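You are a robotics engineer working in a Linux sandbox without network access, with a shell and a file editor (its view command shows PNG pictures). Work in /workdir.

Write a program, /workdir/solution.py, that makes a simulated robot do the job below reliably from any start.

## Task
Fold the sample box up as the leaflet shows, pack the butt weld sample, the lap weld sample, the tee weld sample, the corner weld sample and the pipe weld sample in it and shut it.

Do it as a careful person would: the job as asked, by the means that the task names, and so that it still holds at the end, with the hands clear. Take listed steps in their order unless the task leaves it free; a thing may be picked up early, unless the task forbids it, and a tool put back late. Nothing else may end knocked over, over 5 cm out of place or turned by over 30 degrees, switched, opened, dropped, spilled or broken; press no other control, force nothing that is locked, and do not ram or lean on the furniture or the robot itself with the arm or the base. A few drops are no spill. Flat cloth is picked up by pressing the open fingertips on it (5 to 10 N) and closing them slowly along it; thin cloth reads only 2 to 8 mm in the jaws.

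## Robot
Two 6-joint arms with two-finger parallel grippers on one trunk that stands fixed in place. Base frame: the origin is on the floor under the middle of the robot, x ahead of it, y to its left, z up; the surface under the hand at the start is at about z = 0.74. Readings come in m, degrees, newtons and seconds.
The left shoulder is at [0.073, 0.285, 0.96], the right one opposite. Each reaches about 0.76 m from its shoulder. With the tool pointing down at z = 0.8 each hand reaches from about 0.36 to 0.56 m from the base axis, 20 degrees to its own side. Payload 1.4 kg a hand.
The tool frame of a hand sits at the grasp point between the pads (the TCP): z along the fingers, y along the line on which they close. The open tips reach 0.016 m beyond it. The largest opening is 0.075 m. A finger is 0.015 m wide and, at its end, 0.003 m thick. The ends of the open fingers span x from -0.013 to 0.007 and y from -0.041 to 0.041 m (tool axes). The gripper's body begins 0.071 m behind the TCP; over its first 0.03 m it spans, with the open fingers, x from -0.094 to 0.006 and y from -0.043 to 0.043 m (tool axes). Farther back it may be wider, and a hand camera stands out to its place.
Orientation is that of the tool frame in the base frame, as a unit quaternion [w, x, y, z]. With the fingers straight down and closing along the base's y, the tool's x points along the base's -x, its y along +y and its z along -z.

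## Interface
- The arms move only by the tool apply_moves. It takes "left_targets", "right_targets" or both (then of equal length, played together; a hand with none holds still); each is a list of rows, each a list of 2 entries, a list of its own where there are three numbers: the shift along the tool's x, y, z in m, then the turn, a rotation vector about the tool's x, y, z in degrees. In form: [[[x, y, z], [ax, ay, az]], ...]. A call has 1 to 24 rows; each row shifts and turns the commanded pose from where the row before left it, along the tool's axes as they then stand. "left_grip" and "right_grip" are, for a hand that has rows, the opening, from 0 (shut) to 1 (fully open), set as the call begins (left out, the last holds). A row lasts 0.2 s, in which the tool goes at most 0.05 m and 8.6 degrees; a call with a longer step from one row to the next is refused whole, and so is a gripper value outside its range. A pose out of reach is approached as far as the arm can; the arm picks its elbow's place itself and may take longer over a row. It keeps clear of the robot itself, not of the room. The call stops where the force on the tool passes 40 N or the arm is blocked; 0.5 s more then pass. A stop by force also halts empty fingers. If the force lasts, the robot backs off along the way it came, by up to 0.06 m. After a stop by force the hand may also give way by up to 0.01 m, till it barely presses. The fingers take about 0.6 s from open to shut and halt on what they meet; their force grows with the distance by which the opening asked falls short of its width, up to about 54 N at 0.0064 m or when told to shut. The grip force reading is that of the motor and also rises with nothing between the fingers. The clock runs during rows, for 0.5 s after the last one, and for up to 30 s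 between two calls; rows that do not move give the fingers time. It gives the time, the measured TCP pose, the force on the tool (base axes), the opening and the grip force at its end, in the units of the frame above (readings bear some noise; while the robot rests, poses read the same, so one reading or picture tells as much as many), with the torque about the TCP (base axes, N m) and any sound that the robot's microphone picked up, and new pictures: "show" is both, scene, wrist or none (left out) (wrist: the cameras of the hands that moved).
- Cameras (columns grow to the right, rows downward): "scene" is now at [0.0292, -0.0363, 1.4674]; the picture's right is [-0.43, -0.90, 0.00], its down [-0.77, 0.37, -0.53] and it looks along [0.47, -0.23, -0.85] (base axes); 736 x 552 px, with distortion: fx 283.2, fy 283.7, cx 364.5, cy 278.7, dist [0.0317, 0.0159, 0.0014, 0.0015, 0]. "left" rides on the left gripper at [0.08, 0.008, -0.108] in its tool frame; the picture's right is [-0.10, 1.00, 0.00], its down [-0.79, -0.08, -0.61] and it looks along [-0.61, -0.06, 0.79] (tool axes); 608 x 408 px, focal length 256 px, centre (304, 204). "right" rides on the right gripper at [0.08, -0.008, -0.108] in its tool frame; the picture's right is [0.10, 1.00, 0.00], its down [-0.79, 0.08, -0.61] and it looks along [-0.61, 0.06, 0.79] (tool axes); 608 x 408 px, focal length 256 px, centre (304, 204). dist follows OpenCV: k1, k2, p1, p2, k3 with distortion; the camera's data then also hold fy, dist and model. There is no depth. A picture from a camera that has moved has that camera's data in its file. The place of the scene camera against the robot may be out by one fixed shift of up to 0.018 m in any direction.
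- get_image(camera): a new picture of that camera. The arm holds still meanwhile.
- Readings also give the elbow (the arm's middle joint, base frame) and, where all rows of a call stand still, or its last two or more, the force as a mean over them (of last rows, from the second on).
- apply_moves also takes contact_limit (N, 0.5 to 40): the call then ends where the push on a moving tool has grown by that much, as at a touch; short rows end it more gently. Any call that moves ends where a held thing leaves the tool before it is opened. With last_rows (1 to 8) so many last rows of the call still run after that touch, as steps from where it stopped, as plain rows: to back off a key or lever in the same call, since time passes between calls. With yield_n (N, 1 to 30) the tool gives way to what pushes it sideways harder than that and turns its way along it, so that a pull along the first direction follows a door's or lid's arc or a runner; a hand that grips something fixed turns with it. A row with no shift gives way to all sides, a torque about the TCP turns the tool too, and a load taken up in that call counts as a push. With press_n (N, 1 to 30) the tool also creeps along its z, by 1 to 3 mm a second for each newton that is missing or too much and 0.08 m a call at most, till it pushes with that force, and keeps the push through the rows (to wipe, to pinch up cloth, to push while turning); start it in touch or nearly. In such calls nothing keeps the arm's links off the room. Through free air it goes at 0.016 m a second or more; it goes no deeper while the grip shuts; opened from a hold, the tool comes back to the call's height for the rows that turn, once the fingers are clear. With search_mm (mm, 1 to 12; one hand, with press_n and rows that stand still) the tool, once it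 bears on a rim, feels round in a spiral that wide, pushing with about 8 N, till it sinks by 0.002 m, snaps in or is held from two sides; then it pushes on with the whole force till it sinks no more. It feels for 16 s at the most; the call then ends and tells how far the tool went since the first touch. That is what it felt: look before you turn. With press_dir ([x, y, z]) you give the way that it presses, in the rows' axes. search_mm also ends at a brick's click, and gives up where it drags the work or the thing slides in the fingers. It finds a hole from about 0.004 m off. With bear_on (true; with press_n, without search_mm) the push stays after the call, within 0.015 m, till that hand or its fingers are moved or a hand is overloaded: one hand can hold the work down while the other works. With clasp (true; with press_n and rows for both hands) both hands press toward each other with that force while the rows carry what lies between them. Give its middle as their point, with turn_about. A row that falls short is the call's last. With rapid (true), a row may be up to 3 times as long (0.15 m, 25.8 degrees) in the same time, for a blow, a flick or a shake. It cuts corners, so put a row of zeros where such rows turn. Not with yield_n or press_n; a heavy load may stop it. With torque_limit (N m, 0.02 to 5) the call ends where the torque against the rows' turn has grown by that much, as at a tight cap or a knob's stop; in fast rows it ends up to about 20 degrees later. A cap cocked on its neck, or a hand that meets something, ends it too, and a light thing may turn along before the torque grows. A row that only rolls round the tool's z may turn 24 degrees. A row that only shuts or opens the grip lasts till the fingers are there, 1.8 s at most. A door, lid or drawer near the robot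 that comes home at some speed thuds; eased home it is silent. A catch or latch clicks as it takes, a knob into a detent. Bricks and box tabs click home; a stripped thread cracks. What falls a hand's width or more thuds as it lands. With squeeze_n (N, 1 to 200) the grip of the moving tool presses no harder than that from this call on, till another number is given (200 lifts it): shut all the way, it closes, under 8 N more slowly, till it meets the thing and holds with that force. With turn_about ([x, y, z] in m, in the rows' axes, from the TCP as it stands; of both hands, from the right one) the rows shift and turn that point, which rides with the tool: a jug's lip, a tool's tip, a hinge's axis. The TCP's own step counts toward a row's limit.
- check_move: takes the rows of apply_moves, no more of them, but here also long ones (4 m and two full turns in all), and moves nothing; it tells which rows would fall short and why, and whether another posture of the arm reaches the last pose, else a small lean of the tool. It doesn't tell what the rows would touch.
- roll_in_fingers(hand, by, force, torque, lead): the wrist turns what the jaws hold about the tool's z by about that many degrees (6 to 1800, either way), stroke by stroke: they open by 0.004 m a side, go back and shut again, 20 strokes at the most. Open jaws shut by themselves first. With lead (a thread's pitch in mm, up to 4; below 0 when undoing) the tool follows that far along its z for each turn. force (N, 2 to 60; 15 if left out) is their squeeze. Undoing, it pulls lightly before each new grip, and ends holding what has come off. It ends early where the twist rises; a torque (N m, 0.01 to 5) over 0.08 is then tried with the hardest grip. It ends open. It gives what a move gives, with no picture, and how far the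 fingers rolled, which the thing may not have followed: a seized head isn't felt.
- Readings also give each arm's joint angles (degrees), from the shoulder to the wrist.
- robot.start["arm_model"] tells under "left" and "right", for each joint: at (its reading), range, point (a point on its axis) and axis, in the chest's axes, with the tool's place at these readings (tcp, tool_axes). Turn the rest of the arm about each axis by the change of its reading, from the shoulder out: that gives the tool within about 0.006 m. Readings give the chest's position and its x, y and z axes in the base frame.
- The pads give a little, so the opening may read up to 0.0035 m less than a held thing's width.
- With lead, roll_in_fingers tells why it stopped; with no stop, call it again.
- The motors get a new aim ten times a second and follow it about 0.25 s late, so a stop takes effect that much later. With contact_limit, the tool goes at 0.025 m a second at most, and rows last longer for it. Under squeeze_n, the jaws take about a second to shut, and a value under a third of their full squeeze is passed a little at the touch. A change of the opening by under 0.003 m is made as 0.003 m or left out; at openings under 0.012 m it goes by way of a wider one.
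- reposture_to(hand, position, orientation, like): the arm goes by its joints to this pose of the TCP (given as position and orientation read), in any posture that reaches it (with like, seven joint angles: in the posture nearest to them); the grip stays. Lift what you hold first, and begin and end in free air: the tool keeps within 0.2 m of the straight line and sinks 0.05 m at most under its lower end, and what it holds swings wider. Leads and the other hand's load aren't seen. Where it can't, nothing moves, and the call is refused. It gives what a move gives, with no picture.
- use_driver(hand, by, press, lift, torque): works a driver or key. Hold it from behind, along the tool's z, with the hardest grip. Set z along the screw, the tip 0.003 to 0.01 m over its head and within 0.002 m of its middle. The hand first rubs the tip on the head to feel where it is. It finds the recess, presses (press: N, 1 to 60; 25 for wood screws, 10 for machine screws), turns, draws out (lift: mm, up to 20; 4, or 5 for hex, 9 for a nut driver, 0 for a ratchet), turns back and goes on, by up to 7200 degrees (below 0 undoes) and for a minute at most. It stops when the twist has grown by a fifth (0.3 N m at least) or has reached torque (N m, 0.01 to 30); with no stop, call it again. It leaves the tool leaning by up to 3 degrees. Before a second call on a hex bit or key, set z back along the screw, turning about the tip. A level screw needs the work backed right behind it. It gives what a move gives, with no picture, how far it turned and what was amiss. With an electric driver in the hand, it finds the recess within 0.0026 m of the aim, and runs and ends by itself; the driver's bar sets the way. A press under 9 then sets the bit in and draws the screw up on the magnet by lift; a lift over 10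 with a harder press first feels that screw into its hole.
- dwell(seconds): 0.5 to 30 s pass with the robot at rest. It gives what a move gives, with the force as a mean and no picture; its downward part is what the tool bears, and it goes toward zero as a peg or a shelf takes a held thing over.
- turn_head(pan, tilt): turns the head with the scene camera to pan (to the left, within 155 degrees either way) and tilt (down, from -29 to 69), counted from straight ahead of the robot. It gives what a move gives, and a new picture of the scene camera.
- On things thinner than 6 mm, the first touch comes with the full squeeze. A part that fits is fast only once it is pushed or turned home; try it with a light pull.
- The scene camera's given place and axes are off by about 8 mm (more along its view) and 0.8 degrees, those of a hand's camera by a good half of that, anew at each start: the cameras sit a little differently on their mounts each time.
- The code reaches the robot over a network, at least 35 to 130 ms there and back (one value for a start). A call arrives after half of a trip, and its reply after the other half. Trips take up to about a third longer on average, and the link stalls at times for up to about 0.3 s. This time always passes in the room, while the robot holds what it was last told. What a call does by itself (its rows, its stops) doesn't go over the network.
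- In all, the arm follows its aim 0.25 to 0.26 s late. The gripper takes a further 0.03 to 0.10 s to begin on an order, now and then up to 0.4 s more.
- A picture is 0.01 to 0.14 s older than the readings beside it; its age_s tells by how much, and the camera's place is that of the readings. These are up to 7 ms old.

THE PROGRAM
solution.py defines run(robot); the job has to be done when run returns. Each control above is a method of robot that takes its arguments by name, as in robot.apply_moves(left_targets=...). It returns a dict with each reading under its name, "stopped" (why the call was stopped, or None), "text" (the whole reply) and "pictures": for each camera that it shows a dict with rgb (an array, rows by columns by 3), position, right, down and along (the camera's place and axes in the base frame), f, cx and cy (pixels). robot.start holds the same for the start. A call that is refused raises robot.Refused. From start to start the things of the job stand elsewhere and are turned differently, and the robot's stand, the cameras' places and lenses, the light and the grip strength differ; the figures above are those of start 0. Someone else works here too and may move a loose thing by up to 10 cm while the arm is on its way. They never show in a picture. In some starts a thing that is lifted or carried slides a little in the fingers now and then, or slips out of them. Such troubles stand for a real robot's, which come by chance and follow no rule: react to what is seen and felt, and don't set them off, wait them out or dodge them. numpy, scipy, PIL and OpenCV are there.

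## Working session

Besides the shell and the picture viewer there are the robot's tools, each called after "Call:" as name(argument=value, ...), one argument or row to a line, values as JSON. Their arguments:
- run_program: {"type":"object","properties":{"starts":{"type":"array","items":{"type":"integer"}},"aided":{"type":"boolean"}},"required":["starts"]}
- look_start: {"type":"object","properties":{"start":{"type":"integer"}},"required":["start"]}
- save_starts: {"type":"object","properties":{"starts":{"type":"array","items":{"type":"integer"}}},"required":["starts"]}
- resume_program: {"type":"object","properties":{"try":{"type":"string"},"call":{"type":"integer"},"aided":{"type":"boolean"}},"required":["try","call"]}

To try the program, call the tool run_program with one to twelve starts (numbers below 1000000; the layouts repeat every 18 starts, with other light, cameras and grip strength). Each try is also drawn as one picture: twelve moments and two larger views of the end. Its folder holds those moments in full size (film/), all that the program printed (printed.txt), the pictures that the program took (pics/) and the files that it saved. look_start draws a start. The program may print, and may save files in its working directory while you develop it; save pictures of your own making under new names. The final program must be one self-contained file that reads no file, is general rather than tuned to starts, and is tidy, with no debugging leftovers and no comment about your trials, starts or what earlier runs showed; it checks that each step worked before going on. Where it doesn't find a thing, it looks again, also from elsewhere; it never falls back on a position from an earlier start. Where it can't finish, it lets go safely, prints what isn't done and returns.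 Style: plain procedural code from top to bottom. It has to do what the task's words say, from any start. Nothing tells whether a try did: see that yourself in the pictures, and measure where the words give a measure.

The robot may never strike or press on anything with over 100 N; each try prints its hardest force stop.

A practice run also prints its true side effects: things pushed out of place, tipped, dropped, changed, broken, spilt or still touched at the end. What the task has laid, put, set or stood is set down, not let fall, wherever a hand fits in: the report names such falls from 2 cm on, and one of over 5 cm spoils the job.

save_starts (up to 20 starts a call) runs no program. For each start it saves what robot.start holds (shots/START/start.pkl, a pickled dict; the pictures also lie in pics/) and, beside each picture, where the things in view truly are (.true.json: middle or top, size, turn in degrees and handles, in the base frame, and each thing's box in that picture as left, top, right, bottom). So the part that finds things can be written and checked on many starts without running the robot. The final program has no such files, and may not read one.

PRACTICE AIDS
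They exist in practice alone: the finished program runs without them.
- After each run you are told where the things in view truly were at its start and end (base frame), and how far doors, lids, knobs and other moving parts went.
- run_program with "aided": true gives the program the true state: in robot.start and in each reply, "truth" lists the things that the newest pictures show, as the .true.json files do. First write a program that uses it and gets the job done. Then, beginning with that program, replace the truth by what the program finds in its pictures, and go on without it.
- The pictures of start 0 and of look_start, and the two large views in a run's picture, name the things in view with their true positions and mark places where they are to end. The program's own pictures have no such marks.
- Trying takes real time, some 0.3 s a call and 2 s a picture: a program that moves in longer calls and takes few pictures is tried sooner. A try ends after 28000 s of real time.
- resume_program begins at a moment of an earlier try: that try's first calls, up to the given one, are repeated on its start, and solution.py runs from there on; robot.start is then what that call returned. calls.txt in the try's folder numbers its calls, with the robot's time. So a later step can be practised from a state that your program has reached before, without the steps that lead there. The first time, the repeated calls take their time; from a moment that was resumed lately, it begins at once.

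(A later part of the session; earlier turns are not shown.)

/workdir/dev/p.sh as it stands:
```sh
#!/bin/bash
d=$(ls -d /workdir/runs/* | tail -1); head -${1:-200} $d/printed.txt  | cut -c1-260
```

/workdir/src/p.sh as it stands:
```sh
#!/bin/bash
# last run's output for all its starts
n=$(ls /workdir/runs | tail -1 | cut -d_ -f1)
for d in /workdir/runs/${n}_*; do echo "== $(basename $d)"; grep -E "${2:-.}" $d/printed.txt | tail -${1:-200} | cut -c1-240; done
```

Call:
run_program(
  starts=[9],
  aided=true,
)

```text
start 9: the program ran to its end; ended at 463 s after 208 calls; force stops 0; side effects: none; picture: runs/050_start9/film.png
truly, at the start (base frame, m): sample box middle [0.332, 0.153, 0.741], turned 178.0 degrees; butt weld sample middle [0.486, -0.196, 0.754], turned 4.0 degrees; sample box inside top [0.331, 0.151, 0.743], turned 178.0 degrees; lap weld sample middle [0.457, -0.309, 0.758], turned 74.0 degrees; tee weld sample middle [0.312, -0.214, 0.752], turned -38.0 degrees; corner weld sample middle [0.583, -0.265, 0.762], turned -3.0 degrees; pipe weld sample middle [0.293, -0.288, 0.752], turned 67.0 degrees; sample box lid flap middle [0.319, -0.134, 0.741], turned to 0.0 degrees (shut 90.0, open 0.0); sample box right back ear middle [0.209, 0.058, 0.741], turned to 0.0 degrees (shut 90.0, open 0.0); sample box back wall middle [0.327, 0.052, 0.741], turned to -0.0 degrees (shut 90.0, open 0.0); sample box right lid wing middle [0.216, -0.042, 0.741], turned to 0.0 degrees (shut 90.0, open 0.0); sample box right side middle [0.214, 0.158, 0.741], turned to -0.0 degrees (shut 90.0, open 0.0); sample box lid middle [0.323, -0.043, 0.741], turned to 0.0 degrees (shut 90.0, open 0.0); sample box left back ear middle [0.445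, 0.048, 0.741], turned to 0.0 degrees (shut 90.0, open 0.0); sample box left lid wing middle [0.43, -0.051, 0.741], turned to 0.0 degrees (shut 90.0, open 0.0); sample box right front ear middle [0.218, 0.258, 0.741], turned to -0.0 degrees (shut 90.0, open 0.0)
truly, at the end (base frame, m): sample box middle [0.353, 0.133, 0.741], turned 179.0 degrees; butt weld sample middle [0.486, -0.196, 0.754], turned 4.0 degrees; sample box inside top [0.353, 0.131, 0.743], turned 179.0 degrees; lap weld sample middle [0.457, -0.309, 0.758], turned 74.0 degrees; tee weld sample middle [0.376, -0.237, 0.752], turned 15.0 degrees; corner weld sample middle [0.583, -0.265, 0.762], turned -3.0 degrees; pipe weld sample middle [0.293, -0.288, 0.752], turned 67.0 degrees; sample box right side middle [0.234, 0.134, 0.742], turned to 0.0 degrees (shut 90.0, open 0.0); sample box right front ear middle [0.236, 0.234, 0.742], turned to 0.8 degrees (shut 90.0, open 0.0); sample box right back ear middle [0.233, 0.034, 0.742], turned to 0.6 degrees (shut 90.0, open 0.0); sample box back wall middle [0.351, 0.032, 0.741], turned to 0.0 degrees (shut 90.0, open 0.0); sample box front wall middle [0.354, 0.233, 0.742], turned to 0.0 degrees (shut 90.0, open 0.0); sample box wall top middle [0.354, 0.263, 0.742], turned to 0.0 degrees (shut 90.0, open 0.0); sample box left side middle [0.447, 0.131, 0.768], turned to 83.2 degrees (shut 90.0, open 0.0); sample box inner wall middle [0.355, 0.293, 0.742], turned to 0.0 degrees (shut 90.0, open 0.0); sample box right lid wing middle [0.243, -0.065, 0.742], turned to 0.6 degrees (shut 90.0, open 0.0)
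truly, parts that move: sample box lid flap turns from 90 (shut) to 0 (open) degrees: 0 at the start, 0 to 0.2 on the way, 0.2 at the end; sample box right back ear turns from 90 (shut) to 0 (open) degrees: 0 at the start, 0 to 0.6 on the way, 0.6 at the end; sample box back wall turns from 90 (shut) to 0 (open) degrees: -0 at the start, -1 to 0.1 on the way, 0 at the end; sample box right lid wing turns from 90 (shut) to 0 (open) degrees: 0 at the start, 0 to 0.6 on the way, 0.6 at the end; sample box right side turns from 90 (shut) to 0 (open) degrees: -0 at the start, -0 to 1.2 on the way, 0 at the end; sample box lid turns from 90 (shut) to 0 (open) degrees: 0 at the start, 0 to 0.1 on the way, -0 at the end; sample box left back ear turns from 90 (shut) to 0 (open) degrees: 0 at the start, -19.9 to 0 on the way, -6.8 at the end; sample box left lid wing turns from 90 (shut) to 0 (open) degrees: 0 at the start, 0 to 0.1 on the way, 0.1 at the end
ow 1 (row 1: the arm would meet the robot's body; short by 0.004 m and 0.0 degrees)"]
fold the near side: a pose was out of reach
[l ok 270/0.68] #136 t=318 box=(356,141,0.9) err=(4,1,-0.1) Fside=84 Ffe=0/-7 Fbe=0/-7
[l ok 244/0.77] #137 t=320 box=(357,143,1.1) err=(5,3,0.1) Fside=84 Ffe=0/-7 Fbe=0/-7 Nside=8/1
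[l ok 267/0.74] #144 t=334 box=(361,141,0.3) err=(6,3,0.3) Fside=83 Ffe=0/-7 Fbe=0/-7 Nside=9/0
[l ok 243/0.75] #145 t=336 box=(361,141,0.3) err=(6,3,0.3) Fside=83 Ffe=0/-7 Fbe=0/-7 Nside=6/0
[l ok 269/0.75] #152 t=350 box=(361,140,0.3) err=(6,2,0.3) Fside=83 Ffe=0/-7 Fbe=0/-7 Nside=6/0
[l ok 243/0.76] #153 t=352 box=(360,141,0.1) err=(5,3,0.1) Fside=83 Ffe=0/-7 Fbe=0/-7 Nside=5/0
[l ok 270/0.75] #160 t=366 box=(360,140,0.1) err=(6,3,0.1) Fside=83 Ffe=0/-7 Fbe=0/-7 Nside=7/0
[l ok 242/0.75] #161 t=369 box=(359,140,0.1) err=(5,3,0.1) Fside=83 Ffe=0/-7 Fbe=0/-7 Nside=5/0
[l ok 272/0.75] #168 t=382 box=(361,139,-0.3) err=(6,3,-0.3) Fside=83 Ffe=0/-7 Fbe=0/-7 Nside=7/0
[l ok 241/0.74] #169 t=385 box=(360,139,-0.3) err=(5,3,-0.3) Fside=83 Ffe=0/-7 Fbe=0/-7 Nside=6/0
[l ok 268/0.74] #176 t=398 box=(360,138,-0.4) err=(6,2,-0.4) Fside=83 Ffe=0/-7 Fbe=0/-7 Nside=8/0
[l ok 239/0.74] #177 t=401 box=(359,138,-0.5) err=(5,2,-0.5) Fside=83 Ffe=0/-7 Fbe=0/-7 Nside=5/0
[l ok 270/0.75] #184 t=414 box=(360,138,-0.4) err=(6,3,0.6) Fside=83 Ffe=0/-7 Fbe=0/-7 Nside=8/0
[l ok 240/0.75] #185 t=417 box=(359,138,-0.5) err=(5,3,0.5) Fside=83 Ffe=0/-7 Fbe=0/-7 Nside=6/0
[l ok 271/0.75] #192 t=430 box=(360,136,-0.6) err=(6,2,0.4) Fside=83 Ffe=0/-6 Fbe=0/-7 Nside=6/0
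[l ok 240/0.74] #193 t=433 box=(359,137,-0.6) err=(5,3,0.4) Fside=83 Ffe=0/-6 Fbe=0/-7 Nside=6/0
[l ok 269/0.76] #200 t=446 box=(361,136,-0.9) err=(6,3,0.1) Fside=83 Ffe=0/-6 Fbe=0/-7 Nside=7/0
[l ok 237/0.74] #201 t=449 box=(360,136,-0.9) err=(5,3,0.1) Fside=83 Ffe=0/-6 Fbe=0/-7 Nside=5/0
[l ok 272/0.76] #208 t=463 box=(358,135,-0.8) err=(5,2,0.2) Fside=83 Ffe=0/-6 Fbe=0/-7 Nside=6/0
Traceback (most recent call last):
  File "solution.py", line 1639, in run
    job(tape)
    ~~~^^^^^^
  File "solution.py", line 1506, in run
    fold_box()
    ~~~~~~~~^^
  File "solution.py", line 1426, in fold_box
    see_to(f"fold the {name}", act, lambda: angle(name) >= 76, free={name: (0, 100)}, tries=10)
    ~~~~~~^^^^^^^^^^^^^^^^^^^^^^^^^^^^^^^^^^^^^^^^^^^^^^^^^^^^^^^^^^^^^^^^^^^^^^^^^^^^^^^^^^^^^
  File "solution.py", line 1020, in see_to
    raise RuntimeError(f"could not {what}")
RuntimeError: could not fold the near side
```

```bash
cd /workdir/src; ./p.sh 200 | head -50; cat ../runs/050_start9/calls.txt | sed -n 95,145p | cut -c1-200; ls ../dev; cat ../dev/fold.py
```

```text
== 050_start9
[cal] #30 t=98 box=(335,154,-2.2) err=(3,1,-0.2)
  samples edge -0.429 tee(310,-214,0,y144,q0.85)~2 corner(580,-263,8,y0,q0.78)~4 pipe(292,-286,0,y0,q0.77)~2 butt(485,-195,4,y102,q0.73)~1 lap(455,-305,10,y162,q0.71)~4
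  pick #40 tee(315,-211,0,y144,q0.91)~6 {'tilt': 20.0, 'width': 0.035, 'short': 0.0, 'heading': 324.0}
  down #45 [ 0.378 -0.243  0.74 ] 374 20
  samples edge -0.429 tee(378,-243,0,y14,q0.91)~6 corner(580,-263,8,y0,q0.78)~4 pipe(292,-286,0,y0,q0.77)~2 butt(485,-195,4,y102,q0.73)~1 lap(455,-305,10,y162,q0.71)~4
[l ok 336/0.86] #59 t=162 box=(329,149,-2.0) err=(3,2,0.0)
  dragged to [0.32 0.14 0.  ]
[l ok 334/0.86] #72 t=187 box=(326,147,-1.7) err=(4,2,0.3)
  dragged to [0.32 0.14 0.  ]
[l ok 325/0.80] #73 t=190 box=(326,147,-1.3) err=(4,2,0.7)
[l ok 354/0.88] #80 t=204 box=(328,147,-1.4) err=(4,2,0.6) Fside=9
[l ok 333/0.82] #81 t=206 box=(329,146,-1.4) err=(5,1,0.6) Fside=9
[l ok 327/0.81] #88 t=220 box=(323,146,-1.1) err=(4,2,0.9) Fside=28
[l ok 307/0.75] #89 t=222 box=(323,146,-1.1) err=(4,2,0.9) Fside=28
!! 95 stopped in row 2 (left hand): the held thing left the tool; the commanded pose is now the measured one []
fold the far side: stopped in row 2 (left hand): the held thing left the tool; the commanded pose is now the measured one
[l ok 209/0.63] #103 t=250 box=(289,142,-2.4) err=(5,1,0.6) Fside=70
[l ok 300/0.79] #116 t=275 box=(324,138,-1.3) err=(3,3,-0.3) Fside=69
  dragged to [0.335 0.135 0.   ]
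[l ok 281/0.73] #117 t=278 box=(325,137,-1.0) err=(4,2,0.0) Fside=68
[l ok 273/0.80] #125 t=297 box=(356,142,1.3) err=(4,2,0.3) Fside=81/84 Ffe=0/-7 Fbe=0/-7
[l ok 240/0.76] #126 t=300 box=(357,143,1.0) err=(5,3,-0.0) Fside=84 Ffe=0/-7 Fbe=0/-7 Nside=8/1
!! 128 None ["left hand out of reach, approached as far as the arm can: row 1 (row 1: the arm would meet the robot's body; short by 0.004 m and 0.0 degrees)"]
fold the near side: a pose was out of reach
[l ok 270/0.68] #136 t=318 box=(356,141,0.9) err=(4,1,-0.1) Fside=84 Ffe=0/-7 Fbe=0/-7
[l ok 244/0.77] #137 t=320 box=(357,143,1.1) err=(5,3,0.1) Fside=84 Ffe=0/-7 Fbe=0/-7 Nside=8/1
[l ok 267/0.74] #144 t=334 box=(361,141,0.3) err=(6,3,0.3) Fside=83 Ffe=0/-7 Fbe=0/-7 Nside=9/0
[l ok 243/0.75] #145 t=336 box=(361,141,0.3) err=(6,3,0.3) Fside=83 Ffe=0/-7 Fbe=0/-7 Nside=6/0
[l ok 269/0.75] #152 t=350 box=(361,140,0.3) err=(6,2,0.3) Fside=83 Ffe=0/-7 Fbe=0/-7 Nside=6/0
[l ok 243/0.76] #153 t=352 box=(360,141,0.1) err=(5,3,0.1) Fside=83 Ffe=0/-7 Fbe=0/-7 Nside=5/0
[l ok 270/0.75] #160 t=366 box=(360,140,0.1) err=(6,3,0.1) Fside=83 Ffe=0/-7 Fbe=0/-7 Nside=7/0
[l ok 242/0.75] #161 t=369 box=(359,140,0.1) err=(5,3,0.1) Fside=83 Ffe=0/-7 Fbe=0/-7 Nside=5/0
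[l ok 272/0.75] #168 t=382 box=(361,139,-0.3) err=(6,3,-0.3) Fside=83 Ffe=0/-7 Fbe=0/-7 Nside=7/0
[l ok 241/0.74] #169 t=385 box=(360,139,-0.3) err=(5,3,-0.3) Fside=83 Ffe=0/-7 Fbe=0/-7 Nside=6/0
[l ok 268/0.74] #176 t=398 box=(360,138,-0.4) err=(6,2,-0.4) Fside=83 Ffe=0/-7 Fbe=0/-7 Nside=8/0
[l ok 239/0.74] #177 t=401 box=(359,138,-0.5) err=(5,2,-0.5) Fside=83 Ffe=0/-7 Fbe=0/-7 Nside=5/0
[l ok 270/0.75] #184 t=414 box=(360,138,-0.4) err=(6,3,0.6) Fside=83 Ffe=0/-7 Fbe=0/-7 Nside=8/0
[l ok 240/0.75] #185 t=417 box=(359,138,-0.5) err=(5,3,0.5) Fside=83 Ffe=0/-7 Fbe=0/-7 Nside=6/0
[l ok 271/0.75] #192 t=430 box=(360,136,-0.6) err=(6,2,0.4) Fside=83 Ffe=0/-6 Fbe=0/-7 Nside=6/0
[l ok 240/0.74] #193 t=433 box=(359,137,-0.6) err=(5,3,0.4) Fside=83 Ffe=0/-6 Fbe=0/-7 Nside=6/0
[l ok 269/0.76] #200 t=446 box=(361,136,-0.9) err=(6,3,0.1) Fside=83 Ffe=0/-6 Fbe=0/-7 Nside=7/0
[l ok 237/0.74] #201 t=449 box=(360,136,-0.9) err=(5,3,0.1) Fside=83 Ffe=0/-6 Fbe=0/-7 Nside=5/0
[l ok 272/0.76] #208 t=463 box=(358,135,-0.8) err=(5,2,0.2) Fside=83 Ffe=0/-6 Fbe=0/-7 Nside=6/0
Traceback (most recent call last):
  File "solution.py", line 1639, in run
    job(tape)
    ~~~^^^^^^
  File "solution.py", line 1506, in run
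    fold_box()
95 234.5 s apply_moves
96 235.9 s apply_moves
97 237.5 s apply_moves
98 241.5 s apply_moves
99 242.9 s apply_moves
100 243.8 s apply_moves
101 244.8 s apply_moves
102 244.9 s get_image
103 249.5 s apply_moves
104 254.4 s apply_moves
105 255.8 s apply_moves
106 256.9 s apply_moves
107 258.1 s apply_moves
108 260.1 s apply_moves
109 261.4 s apply_moves
110 262.8 s apply_moves
111 263.9 s apply_moves
112 265.1 s apply_moves
113 266.3 s apply_moves
114 267.7 s apply_moves
115 271.1 s apply_moves
116 275.1 s apply_moves
117 277.9 s apply_moves
118 280.1 s apply_moves
119 281.8 s apply_moves
120 284.8 s apply_moves
121 289.4 s dwell
122 292.2 s apply_moves
123 293.7 s apply_moves
124 295.1 s apply_moves
125 296.7 s apply_moves
126 299.9 s apply_moves
127 302.1 s apply_moves
128 302.9 s apply_moves
129 304.3 s apply_moves
130 305.9 s apply_moves
131 309.4 s apply_moves
132 310.8 s apply_moves
133 311.8 s apply_moves
134 312.8 s apply_moves
135 312.9 s get_image
136 317.5 s apply_moves
137 320.1 s apply_moves
138 322.3 s apply_moves
139 323.9 s apply_moves
140 326.1 s apply_moves
141 328.0 s apply_moves
142 330.1 s apply_moves
143 331.7 s apply_moves
144 334.2 s apply_moves
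145 336.4 s apply_moves
aid.py
base.py
box.py
build.sh
cal.pkl
cal.py
calib.py
dry.py
e1.py
e10.py
e11.py
e12.py
e2.py
e3.py
e4.py
e5.py
e6.py
e7.py
e8.py
e9.py
err9.py
err_024_start15.pkl
err_024_start9.pkl
f1.py
f2.py
flat.py
fold.py
kin.py
lid.py
model.py
motion.py
old
p.sh
q.py
rect.py
see.py
shut.py
t.py
t1.py
t2.py
t3.py
t4.py
t5.py
t6.py
t7.py
t8.py
tape.py
tips.py
top.py
tp.py
u1.py
u2.py
u3.py
v.py


def on_panel(name, angles, point, heading, camera, back=0, moment=0):
    """An aim that has the panel between the jaws: the tip at a point of the flat blank (mm), the fingers along heading."""
    R, t = folded(name, angles)
    Z = np.array([cd(heading), sd(heading), 0])
    tip = np.r_[np.array(point) / 1000, CARD / 2] - back * Z
    p, tool, wrench = at(R @ tip + t, R @ Z, R @ np.cross(UP, Z) * camera)
    return p, tool, wrench + np.r_[0, 0, 0, S["frame"][1] @ R @ np.cross(crease(name)[1], UP) * moment]


def side_lean(name, tilt):
    return 0 if name == "far side" else 0.75 * max(0, tilt - 20)


def straddle(name, inside, tilt, width, press=0, z=CARD, outer=0):
    """The inner fingertip on the base, inside (m) from the crease; the outer finger beyond the side's edge."""
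    hinge, out = crease(name)
    Z, X, lean = out * sd(tilt) - UP * cd(tilt), np.array([0, 1.0, 0]), side_lean(name, tilt)
    Z, X = Z * cd(lean) - X * sd(lean), X * cd(lean) + Z * sd(lean)
    side = -np.sign(axes(Z, X)[:, 1] @ out)
    p, R, wrench = at(hinge * [1, 1, 0] - out * inside + UP * z, Z, X, [0, 0, -press], np.array([-0.002, side * (width / 2 + 0.001), 0.016]))
    return p, R, wrench + np.r_[-outer * UP, np.cross(R @ [-0.002, -side * width / 2, 0.016], -outer * UP)]


def side_grip(name, hand, angle, lean=0, back=0, moment=0):
    m, h = (1 if name == "far side" else -1), (1 if hand == "left" else -1)
    return on_panel(name, {name: angle}, (104 * m, 0), 90 + 90 * m + lean * m * h, -m * h, back, moment)


def lever_side(name):
    """Clamp the side's edge against a fingertip that bears on the base, and rock the hand to bend the side up."""
    angle, length, press, top = S["angles"][name], 0.0535, 17, 43
    inside, rise = min(0.025, 0.069 - length * cd(angle)), length * sd(angle)

    def width(tilt):
        return inside * cd(tilt) + np.sqrt(max(length ** 2 - (rise + inside * sd(tilt)) ** 2, 0)) - 0.001

    go(left=straddle(name, inside, -2, 0.075, z=0.07), grips={"left": 1}, rest=0)
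    go(left=straddle(name, inside, -2, 0.075, z=0.01), step=0.02)
    go(left=straddle(name, inside, -2, 0.075, z=-0.003), step=0.005)
    go(left=straddle(name, inside, -2, 0.075, press, z=0, outer=2), step=0.02)
    play({"left": between(S["aim"]["left"], straddle(name, inside, -2, width(0), press, outer=1), 3)}, grips={"left": 0}, squeeze_n=11, rest=3)
    play({"left": [straddle(name, inside, tilt, width(tilt), press) for tilt in np.arange(5.5, top + 1, 7.5)]}, rest=0, show='scene'); state('lever',['left'])
    opening = S["last"]["left_width"]
    if angle > 15 and opening < 0.035:
        go(left=side_grip(name, "left", 125, side_lean(name, 35)), grips={"left": 0}, squeeze_n=40, rest=3)
        return True
    drag = np.clip(0.372 - S["frame"][0][0], 0, 0.015) if name == "near side" else 0
    p, R, wrench = straddle(name, inside, top, 0.075, 3)
    go(left=(p + [drag, 0, 0], R, wrench), grips={"left": 1}, rest=1)
    go(left=[(p + [drag, 0, 0.03] + S["frame"][1] @ crease(name)[1] * 0.01, R), straddle(name, 0.015, 0, 0.075, z=0.12)], show="both"); state('away',[])
    locate()
    return False


def pinch_side(name, hand, lean=0):
    go(**{hand: side_grip(name, hand, 88, lean, 0.08)}, grips={hand: 0.8}, rest=0)
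    shift = S["frame"][1] @ crease(name)[1] * 0.025 * cd(S["angles"][name])
    p, R, _ = side_grip(name, hand, 88, lean)
    go(**{hand: (p + shift, R)}, step=0.02)
    go(**{hand: (p, R)}, grips={hand: 0}, squeeze_n=40, rest=4)


def bend_side(name, hand, top, lean, start):
    go(**{hand: [side_grip(name, hand, a, lean, moment=max(a - 90, 0) / 130) for a in np.linspace(start, top, 5)[1:]]}, show='scene'); state('over',[hand])
    S["robot"].dwell(seconds=4)
    go(**{hand: [side_grip(name, hand, a, lean) for a in np.linspace(top, 88, 4)[1:]]})


def leave_side(name, hand, place, lean=0):
    S["frame"] = frame_of(place)
    go(**{hand: side_grip(name, hand, 86, lean)}, step=0.015)
    go(**{hand: side_grip(name, hand, 86, lean)}, grips={hand: 0.45}, rest=2)
    go(**{hand: side_grip(name, hand, 86, lean, 0.085)}, show="both"); state('away',[])
    locate()


def raise_side(name):
    for _ in range(6):
        if lever_side(name):
            return
        if S["angles"][name] > 45:
            return pinch_side(name, "left")


PARK = {"left": (np.array([0.27, 0.36, 0.95]), DOWN), "right": (np.array([0.27, -0.33, 0.95]), DOWN)}


def fold_sides():
    raise_side("far side")
    bend_side("far side", "left", 146, 0, 120)
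    leave_side("far side", "left", (0.375, 0.15, 0))
    raise_side("near side")
    leave_side("near side", "left", (0.34, 0.14, 0))
    go(left=PARK["left"], rest=0)
    pinch_side("near side", "right", 33)
    bend_side("near side", "right", 144, 33, 90)
    leave_side("near side", "right", (0.335, 0.13, 0), 33)


def ear_grip(name, angle, back=0, side=87):
    m, n = (1 if "far" in name else -1), (1 if "front" in name else -1)
    camera = {"far front ear": -1, "near front ear": -1, "far back ear": 1, "near back ear": 1}[name]
    return on_panel(name, {PANELS[name][0]: side, name: angle}, (121 * m, 114 * n), 90 + 90 * m, camera, back, max(angle - 90, 0) / 300)


def press(hand, tip, z, x, force):
    go(**{hand: at(np.add(tip, [0, 0, 0.012]), z, x)}, step=0.03, rest=1)
    go(**{hand: at(np.add(tip, [0, 0, -0.002]), z, x)}, step=0.006, rest=1)
    go(**{hand: at(tip, z, x, [0, 0, -force])})


def fold_ear(name, top=145):
    first = max(S["angles"][name], 15)
    R = ear_grip(name, first)[1]
    p = ear_grip(name, S["angles"][name], 0, S["angles"][PANELS[name][0]])[0]
    go(left=(p + 0.05 * UP, R), grips={"left": 0.7}, rest=0)
    go(left=(p, R), step=0.02)
    go(left=ear_grip(name, first), grips={"left": 0}, squeeze_n=30, rest=4, show='both'); state('grip',['left'])
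    go(left=[ear_grip(name, a) for a in np.linspace(first, top, 12)[1:]], turn=8.3, show='both'); state('over',['left'])
    S["robot"].dwell(seconds=4)
    go(left=[ear_grip(name, a) for a in np.linspace(top, 88, 5)[1:]], turn=8.3, rest=1)
    go(left=ear_grip(name, 88), grips={"left": 0.3}, rest=2)
    go(left=ear_grip(name, 88, 0.06), show="both"); state('away',[])
    locate()


def fold_ears():
    Z = [0, sd(30), -cd(30)]
    go(right=at([0, -0.252, 0.1], Z, [0, -1, 0]), grips={"right": 1}, rest=0)
    press("right", [0, -0.252, 0.005], Z, [0, -1, 0], 14)
    for name in ("far back ear", "near back ear", "far front ear", "near front ear"):
        fold_ear(name)
    go(right=[at([0, -0.252, 0.04], Z, [0, -1, 0]), PARK["right"]], rest=0)


def tipped(pose, name, angle, press=0):
    """The aim carried along as the box is tipped about the crease of this wall."""
    origin, B = S["frame"]
    hinge, out = crease(name)
    turn, pivot = rot(B @ np.cross(UP, out), angle), origin + B @ hinge
    return pivot + turn @ (pose[0] - pivot), turn @ pose[1], np.r_[-press * UP, 0, 0, 0]


def tip_box(wall, name, hand, lean, along, top):
    m, h = (1 if name == "far side" else -1), (1 if hand == "left" else -1)
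    def grip(back=0, angle=88):
        return on_panel(name, {name: angle}, (110 * m, along), 90 + 90 * m + lean * m * h, -m * h, back)
    go(**{hand: grip(0.07, S["angles"][name])}, grips={hand: 0.5}, rest=0)
    go(**{hand: grip(0, S["angles"][name])}, step=0.02)
    go(**{hand: grip()}, grips={hand: 0}, squeeze_n=60, rest=4, show='scene'); state('grip',[hand])
    go(**{hand: [tipped(grip(), wall, a, 2) for a in np.linspace(0, top, 9)[1:]]}, show='both'); state('tipped',[hand])
    S["robot"].dwell(seconds=4)
    go(**{hand: [tipped(grip(), wall, a) for a in np.linspace(top, 0, 9)[1:]]}, show='scene'); state('back',[hand])
    go(**{hand: grip()}, grips={hand: 0.4}, rest=2)
    go(**{hand: grip(0.07)}, show='both'); state('away',[])
    locate()


def astride(tip, tilt, width, force=(0, 0, 0)):
    """The left hand with its jaws along v: the leading fingertip at (v, z) in mm, the fingers pointing back by tilt."""
    return at(np.r_[0, tip] / 1000, [0, -sd(tilt), -cd(tilt)], [-1, 0, 0], force, np.array([-0.002, -width / 2, 0.016]))


def on_inner_wall(front, fold, reach, tilt, width, push):
    """The leading fingertip on the inner wall's outer face, reach (mm) from the base along the card."""
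    R, t = folded("inner wall", {"front wall": front, "wall top": min(0.6 * fold, 90), "inner wall": fold - min(0.6 * fold, 90)})
    tip = R @ [0, 0.074 + reach / 1000, -0.001] + t
    return astride(1000 * tip[1:], tilt, width, push * R[:, 2] if np.isscalar(push) else push)


def near_grip(angle, back=0, press=0):
    p, R, _ = on_panel("near side", {"near side": angle}, (-0.110e3, -8), 30, -1, back)
    return p, R, np.r_[-press * UP, 0, 0, 0]


def roll_front_wall():
    a = S["angles"]["near side"]
    go(right=near_grip(a, 0.07), left=astride((190, 120), 45, 0.05), grips={"right": 0.5, "left": 0.67}, rest=0)
    go(right=near_grip(a), step=0.02)
    go(right=near_grip(91, 0, 1), grips={"right": 0}, squeeze_n=60, rest=4, show='scene'); state('grip',['right'])
    go(right=near_grip(91, 0, 6), show='scene'); state('grip',['right']); locate()
    go(left=[astride((190, 55), 45, 0.05), on_inner_wall(32, 0, 96, 45, 0.05, 0)], rest=0)
    go(left=[on_inner_wall(a, 0, 96, 45, 0.05, 1) for a in np.linspace(40, 86, 6)], step=0.015, show='both'); state('up',['left'])
    for front, fold, reach, tilt, push in ((88,25,96,35,(0,-2,-1)),(88,50,95,20,(0,-2,-2.5)),(88,75,93,5,(0,-1,-4)),(88,100,91,0,(0,0,-4)),(88,120,91,0,(0,1,-4)),(88,140,91,0,(0,2,-4)),(88,160,93,0,(0,3,-3))):
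        go(left=on_inner_wall(front, fold, reach, tilt, 0.05, push), step=0.006, turn=4, show='both'); state(f'over{fold}',['left'])
    go(left=astride((50, 11), -8, 0.05, (0, 3, 0)), step=0.005, turn=3, show='both'); state('low',['left'])
    go(left=astride((62, 11), -8, 0.016), grips={"left": 0}, squeeze_n=60, step=0.01, rest=7, show='both'); state('shut',['left'])
    go(left=astride((66, 13), 0, 0.009), step=0.005, turn=3, show='both'); state('flat',['left'])
    go(left=astride((66, 13), 0, 0.009), grips={"left": 0.125}, rest=5, show='both'); state('ease',['left'])
    go(left=astride((66, 6), 0, 0.009), step=0.002, show='both'); state('slide',['left'])
    go(left=astride((66, 8), 0, 0.009), grips={"left": 0.17}, rest=5, show='both'); state('ease2',['left'])
    go(left=astride((66, 8), 0, 0.009), grips={"left": 0.3}, rest=2, show='both'); state('open',['left'])
    go(left=astride((70.5, 110), 0, 0), show='both'); state('away',[])
    locate()
    go(right=near_grip(90), grips={"right": 0.4}, left=PARK["left"], rest=2)
    go(right=near_grip(90, 0.08), show='scene'); locate()
    peek = at([-0.02, 0.14, 0.05], [0, sd(50), -cd(50)], [0, -1, 0])
    go(right=[(peek[0] + 0.08 * UP, peek[1]), peek], show='wrist'); state('peek',['right'])
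    go(right=[(peek[0] + 0.08 * UP, peek[1]), PARK["right"]])
    Z = -UP
    go(left=at([0, 0.070, 0.09], Z, [0, 1, 0]), grips={"left": 1}, rest=0)
    press("left", [0, 0.070, 0.058], Z, [0, 1, 0], 8); S['last']=S['robot'].dwell(seconds=0.5); state('p8',['left'])
    for f in (16,28):
        go(left=at([0, 0.070, 0.056], Z, [0, 1, 0], [0, 0, -f]), show='both'); state(f'p{f}',['left'])
    go(left=[at([0, 0.070, 0.11], Z, [0, 1, 0]), PARK["left"]], show='both'); state('away',[])
    go(right=[(peek[0] + 0.08 * UP, peek[1]), peek], show='wrist'); state('peek',['right'])
    go(right=[(peek[0] + 0.08 * UP, peek[1]), PARK["right"]])
    locate()


def edge_grip(name, hand, angle, tool, reach=0.043, back=0, push=0):
    """The panel's edge between the fingertips; the panel stands at angle, the hand only at tool."""
    hinge, out = crease(name)
    m, h = (1 if name == "far side" else -1), (1 if hand == "left" else -1)
    along, Z = out * cd(angle) + UP * sd(angle), -(out * cd(tool) + UP * sd(tool))
    tip = hinge + reach * along + (0.053 - reach) * sd(angle - tool) / 2 * (out * -sd(tool) + UP * cd(tool)) - back * Z
    return at(tip, Z, [0, h, 0], -push * UP)


def flatten_side(name, hand, top=158, lean=125, squeeze=10, force=24, hold=4):
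    a = S["angles"][name]
    go(**{hand: edge_grip(name, hand, a, 90, back=0.05)}, grips={hand: 0.5}, rest=0)
    go(**{hand: edge_grip(name, hand, a, 90)}, step=0.02)
    go(**{hand: edge_grip(name, hand, a, 90)}, grips={hand: 0}, squeeze_n=squeeze, rest=5, show='scene'); state('grip',[hand])
    def on(a, load=1):
        return edge_grip(name, hand, a, np.interp(a, [90, 115, top], [90, 112, lean]), push=load * np.interp(a, [85, 100, 120, top], [0, 4, 9, force]))
    for part in ((95,105,115,125,135),(145,),(top,)):
        go(**{hand: [on(a) for a in part]}, step=0.01, show='both'); state('over',[hand])
    S["robot"].dwell(seconds=hold)
    go(**{hand: [on(a, 0.5) for a in np.linspace(top, 92, 7)[1:]]}, step=0.01, show='scene'); state('back',[hand])
    go(**{hand: on(92, 0)}, grips={hand: 0.45}, rest=2)
    go(**{hand: edge_grip(name, hand, 92, 90, back=0.05)}, show='both'); state('away',[])
    locate()
```

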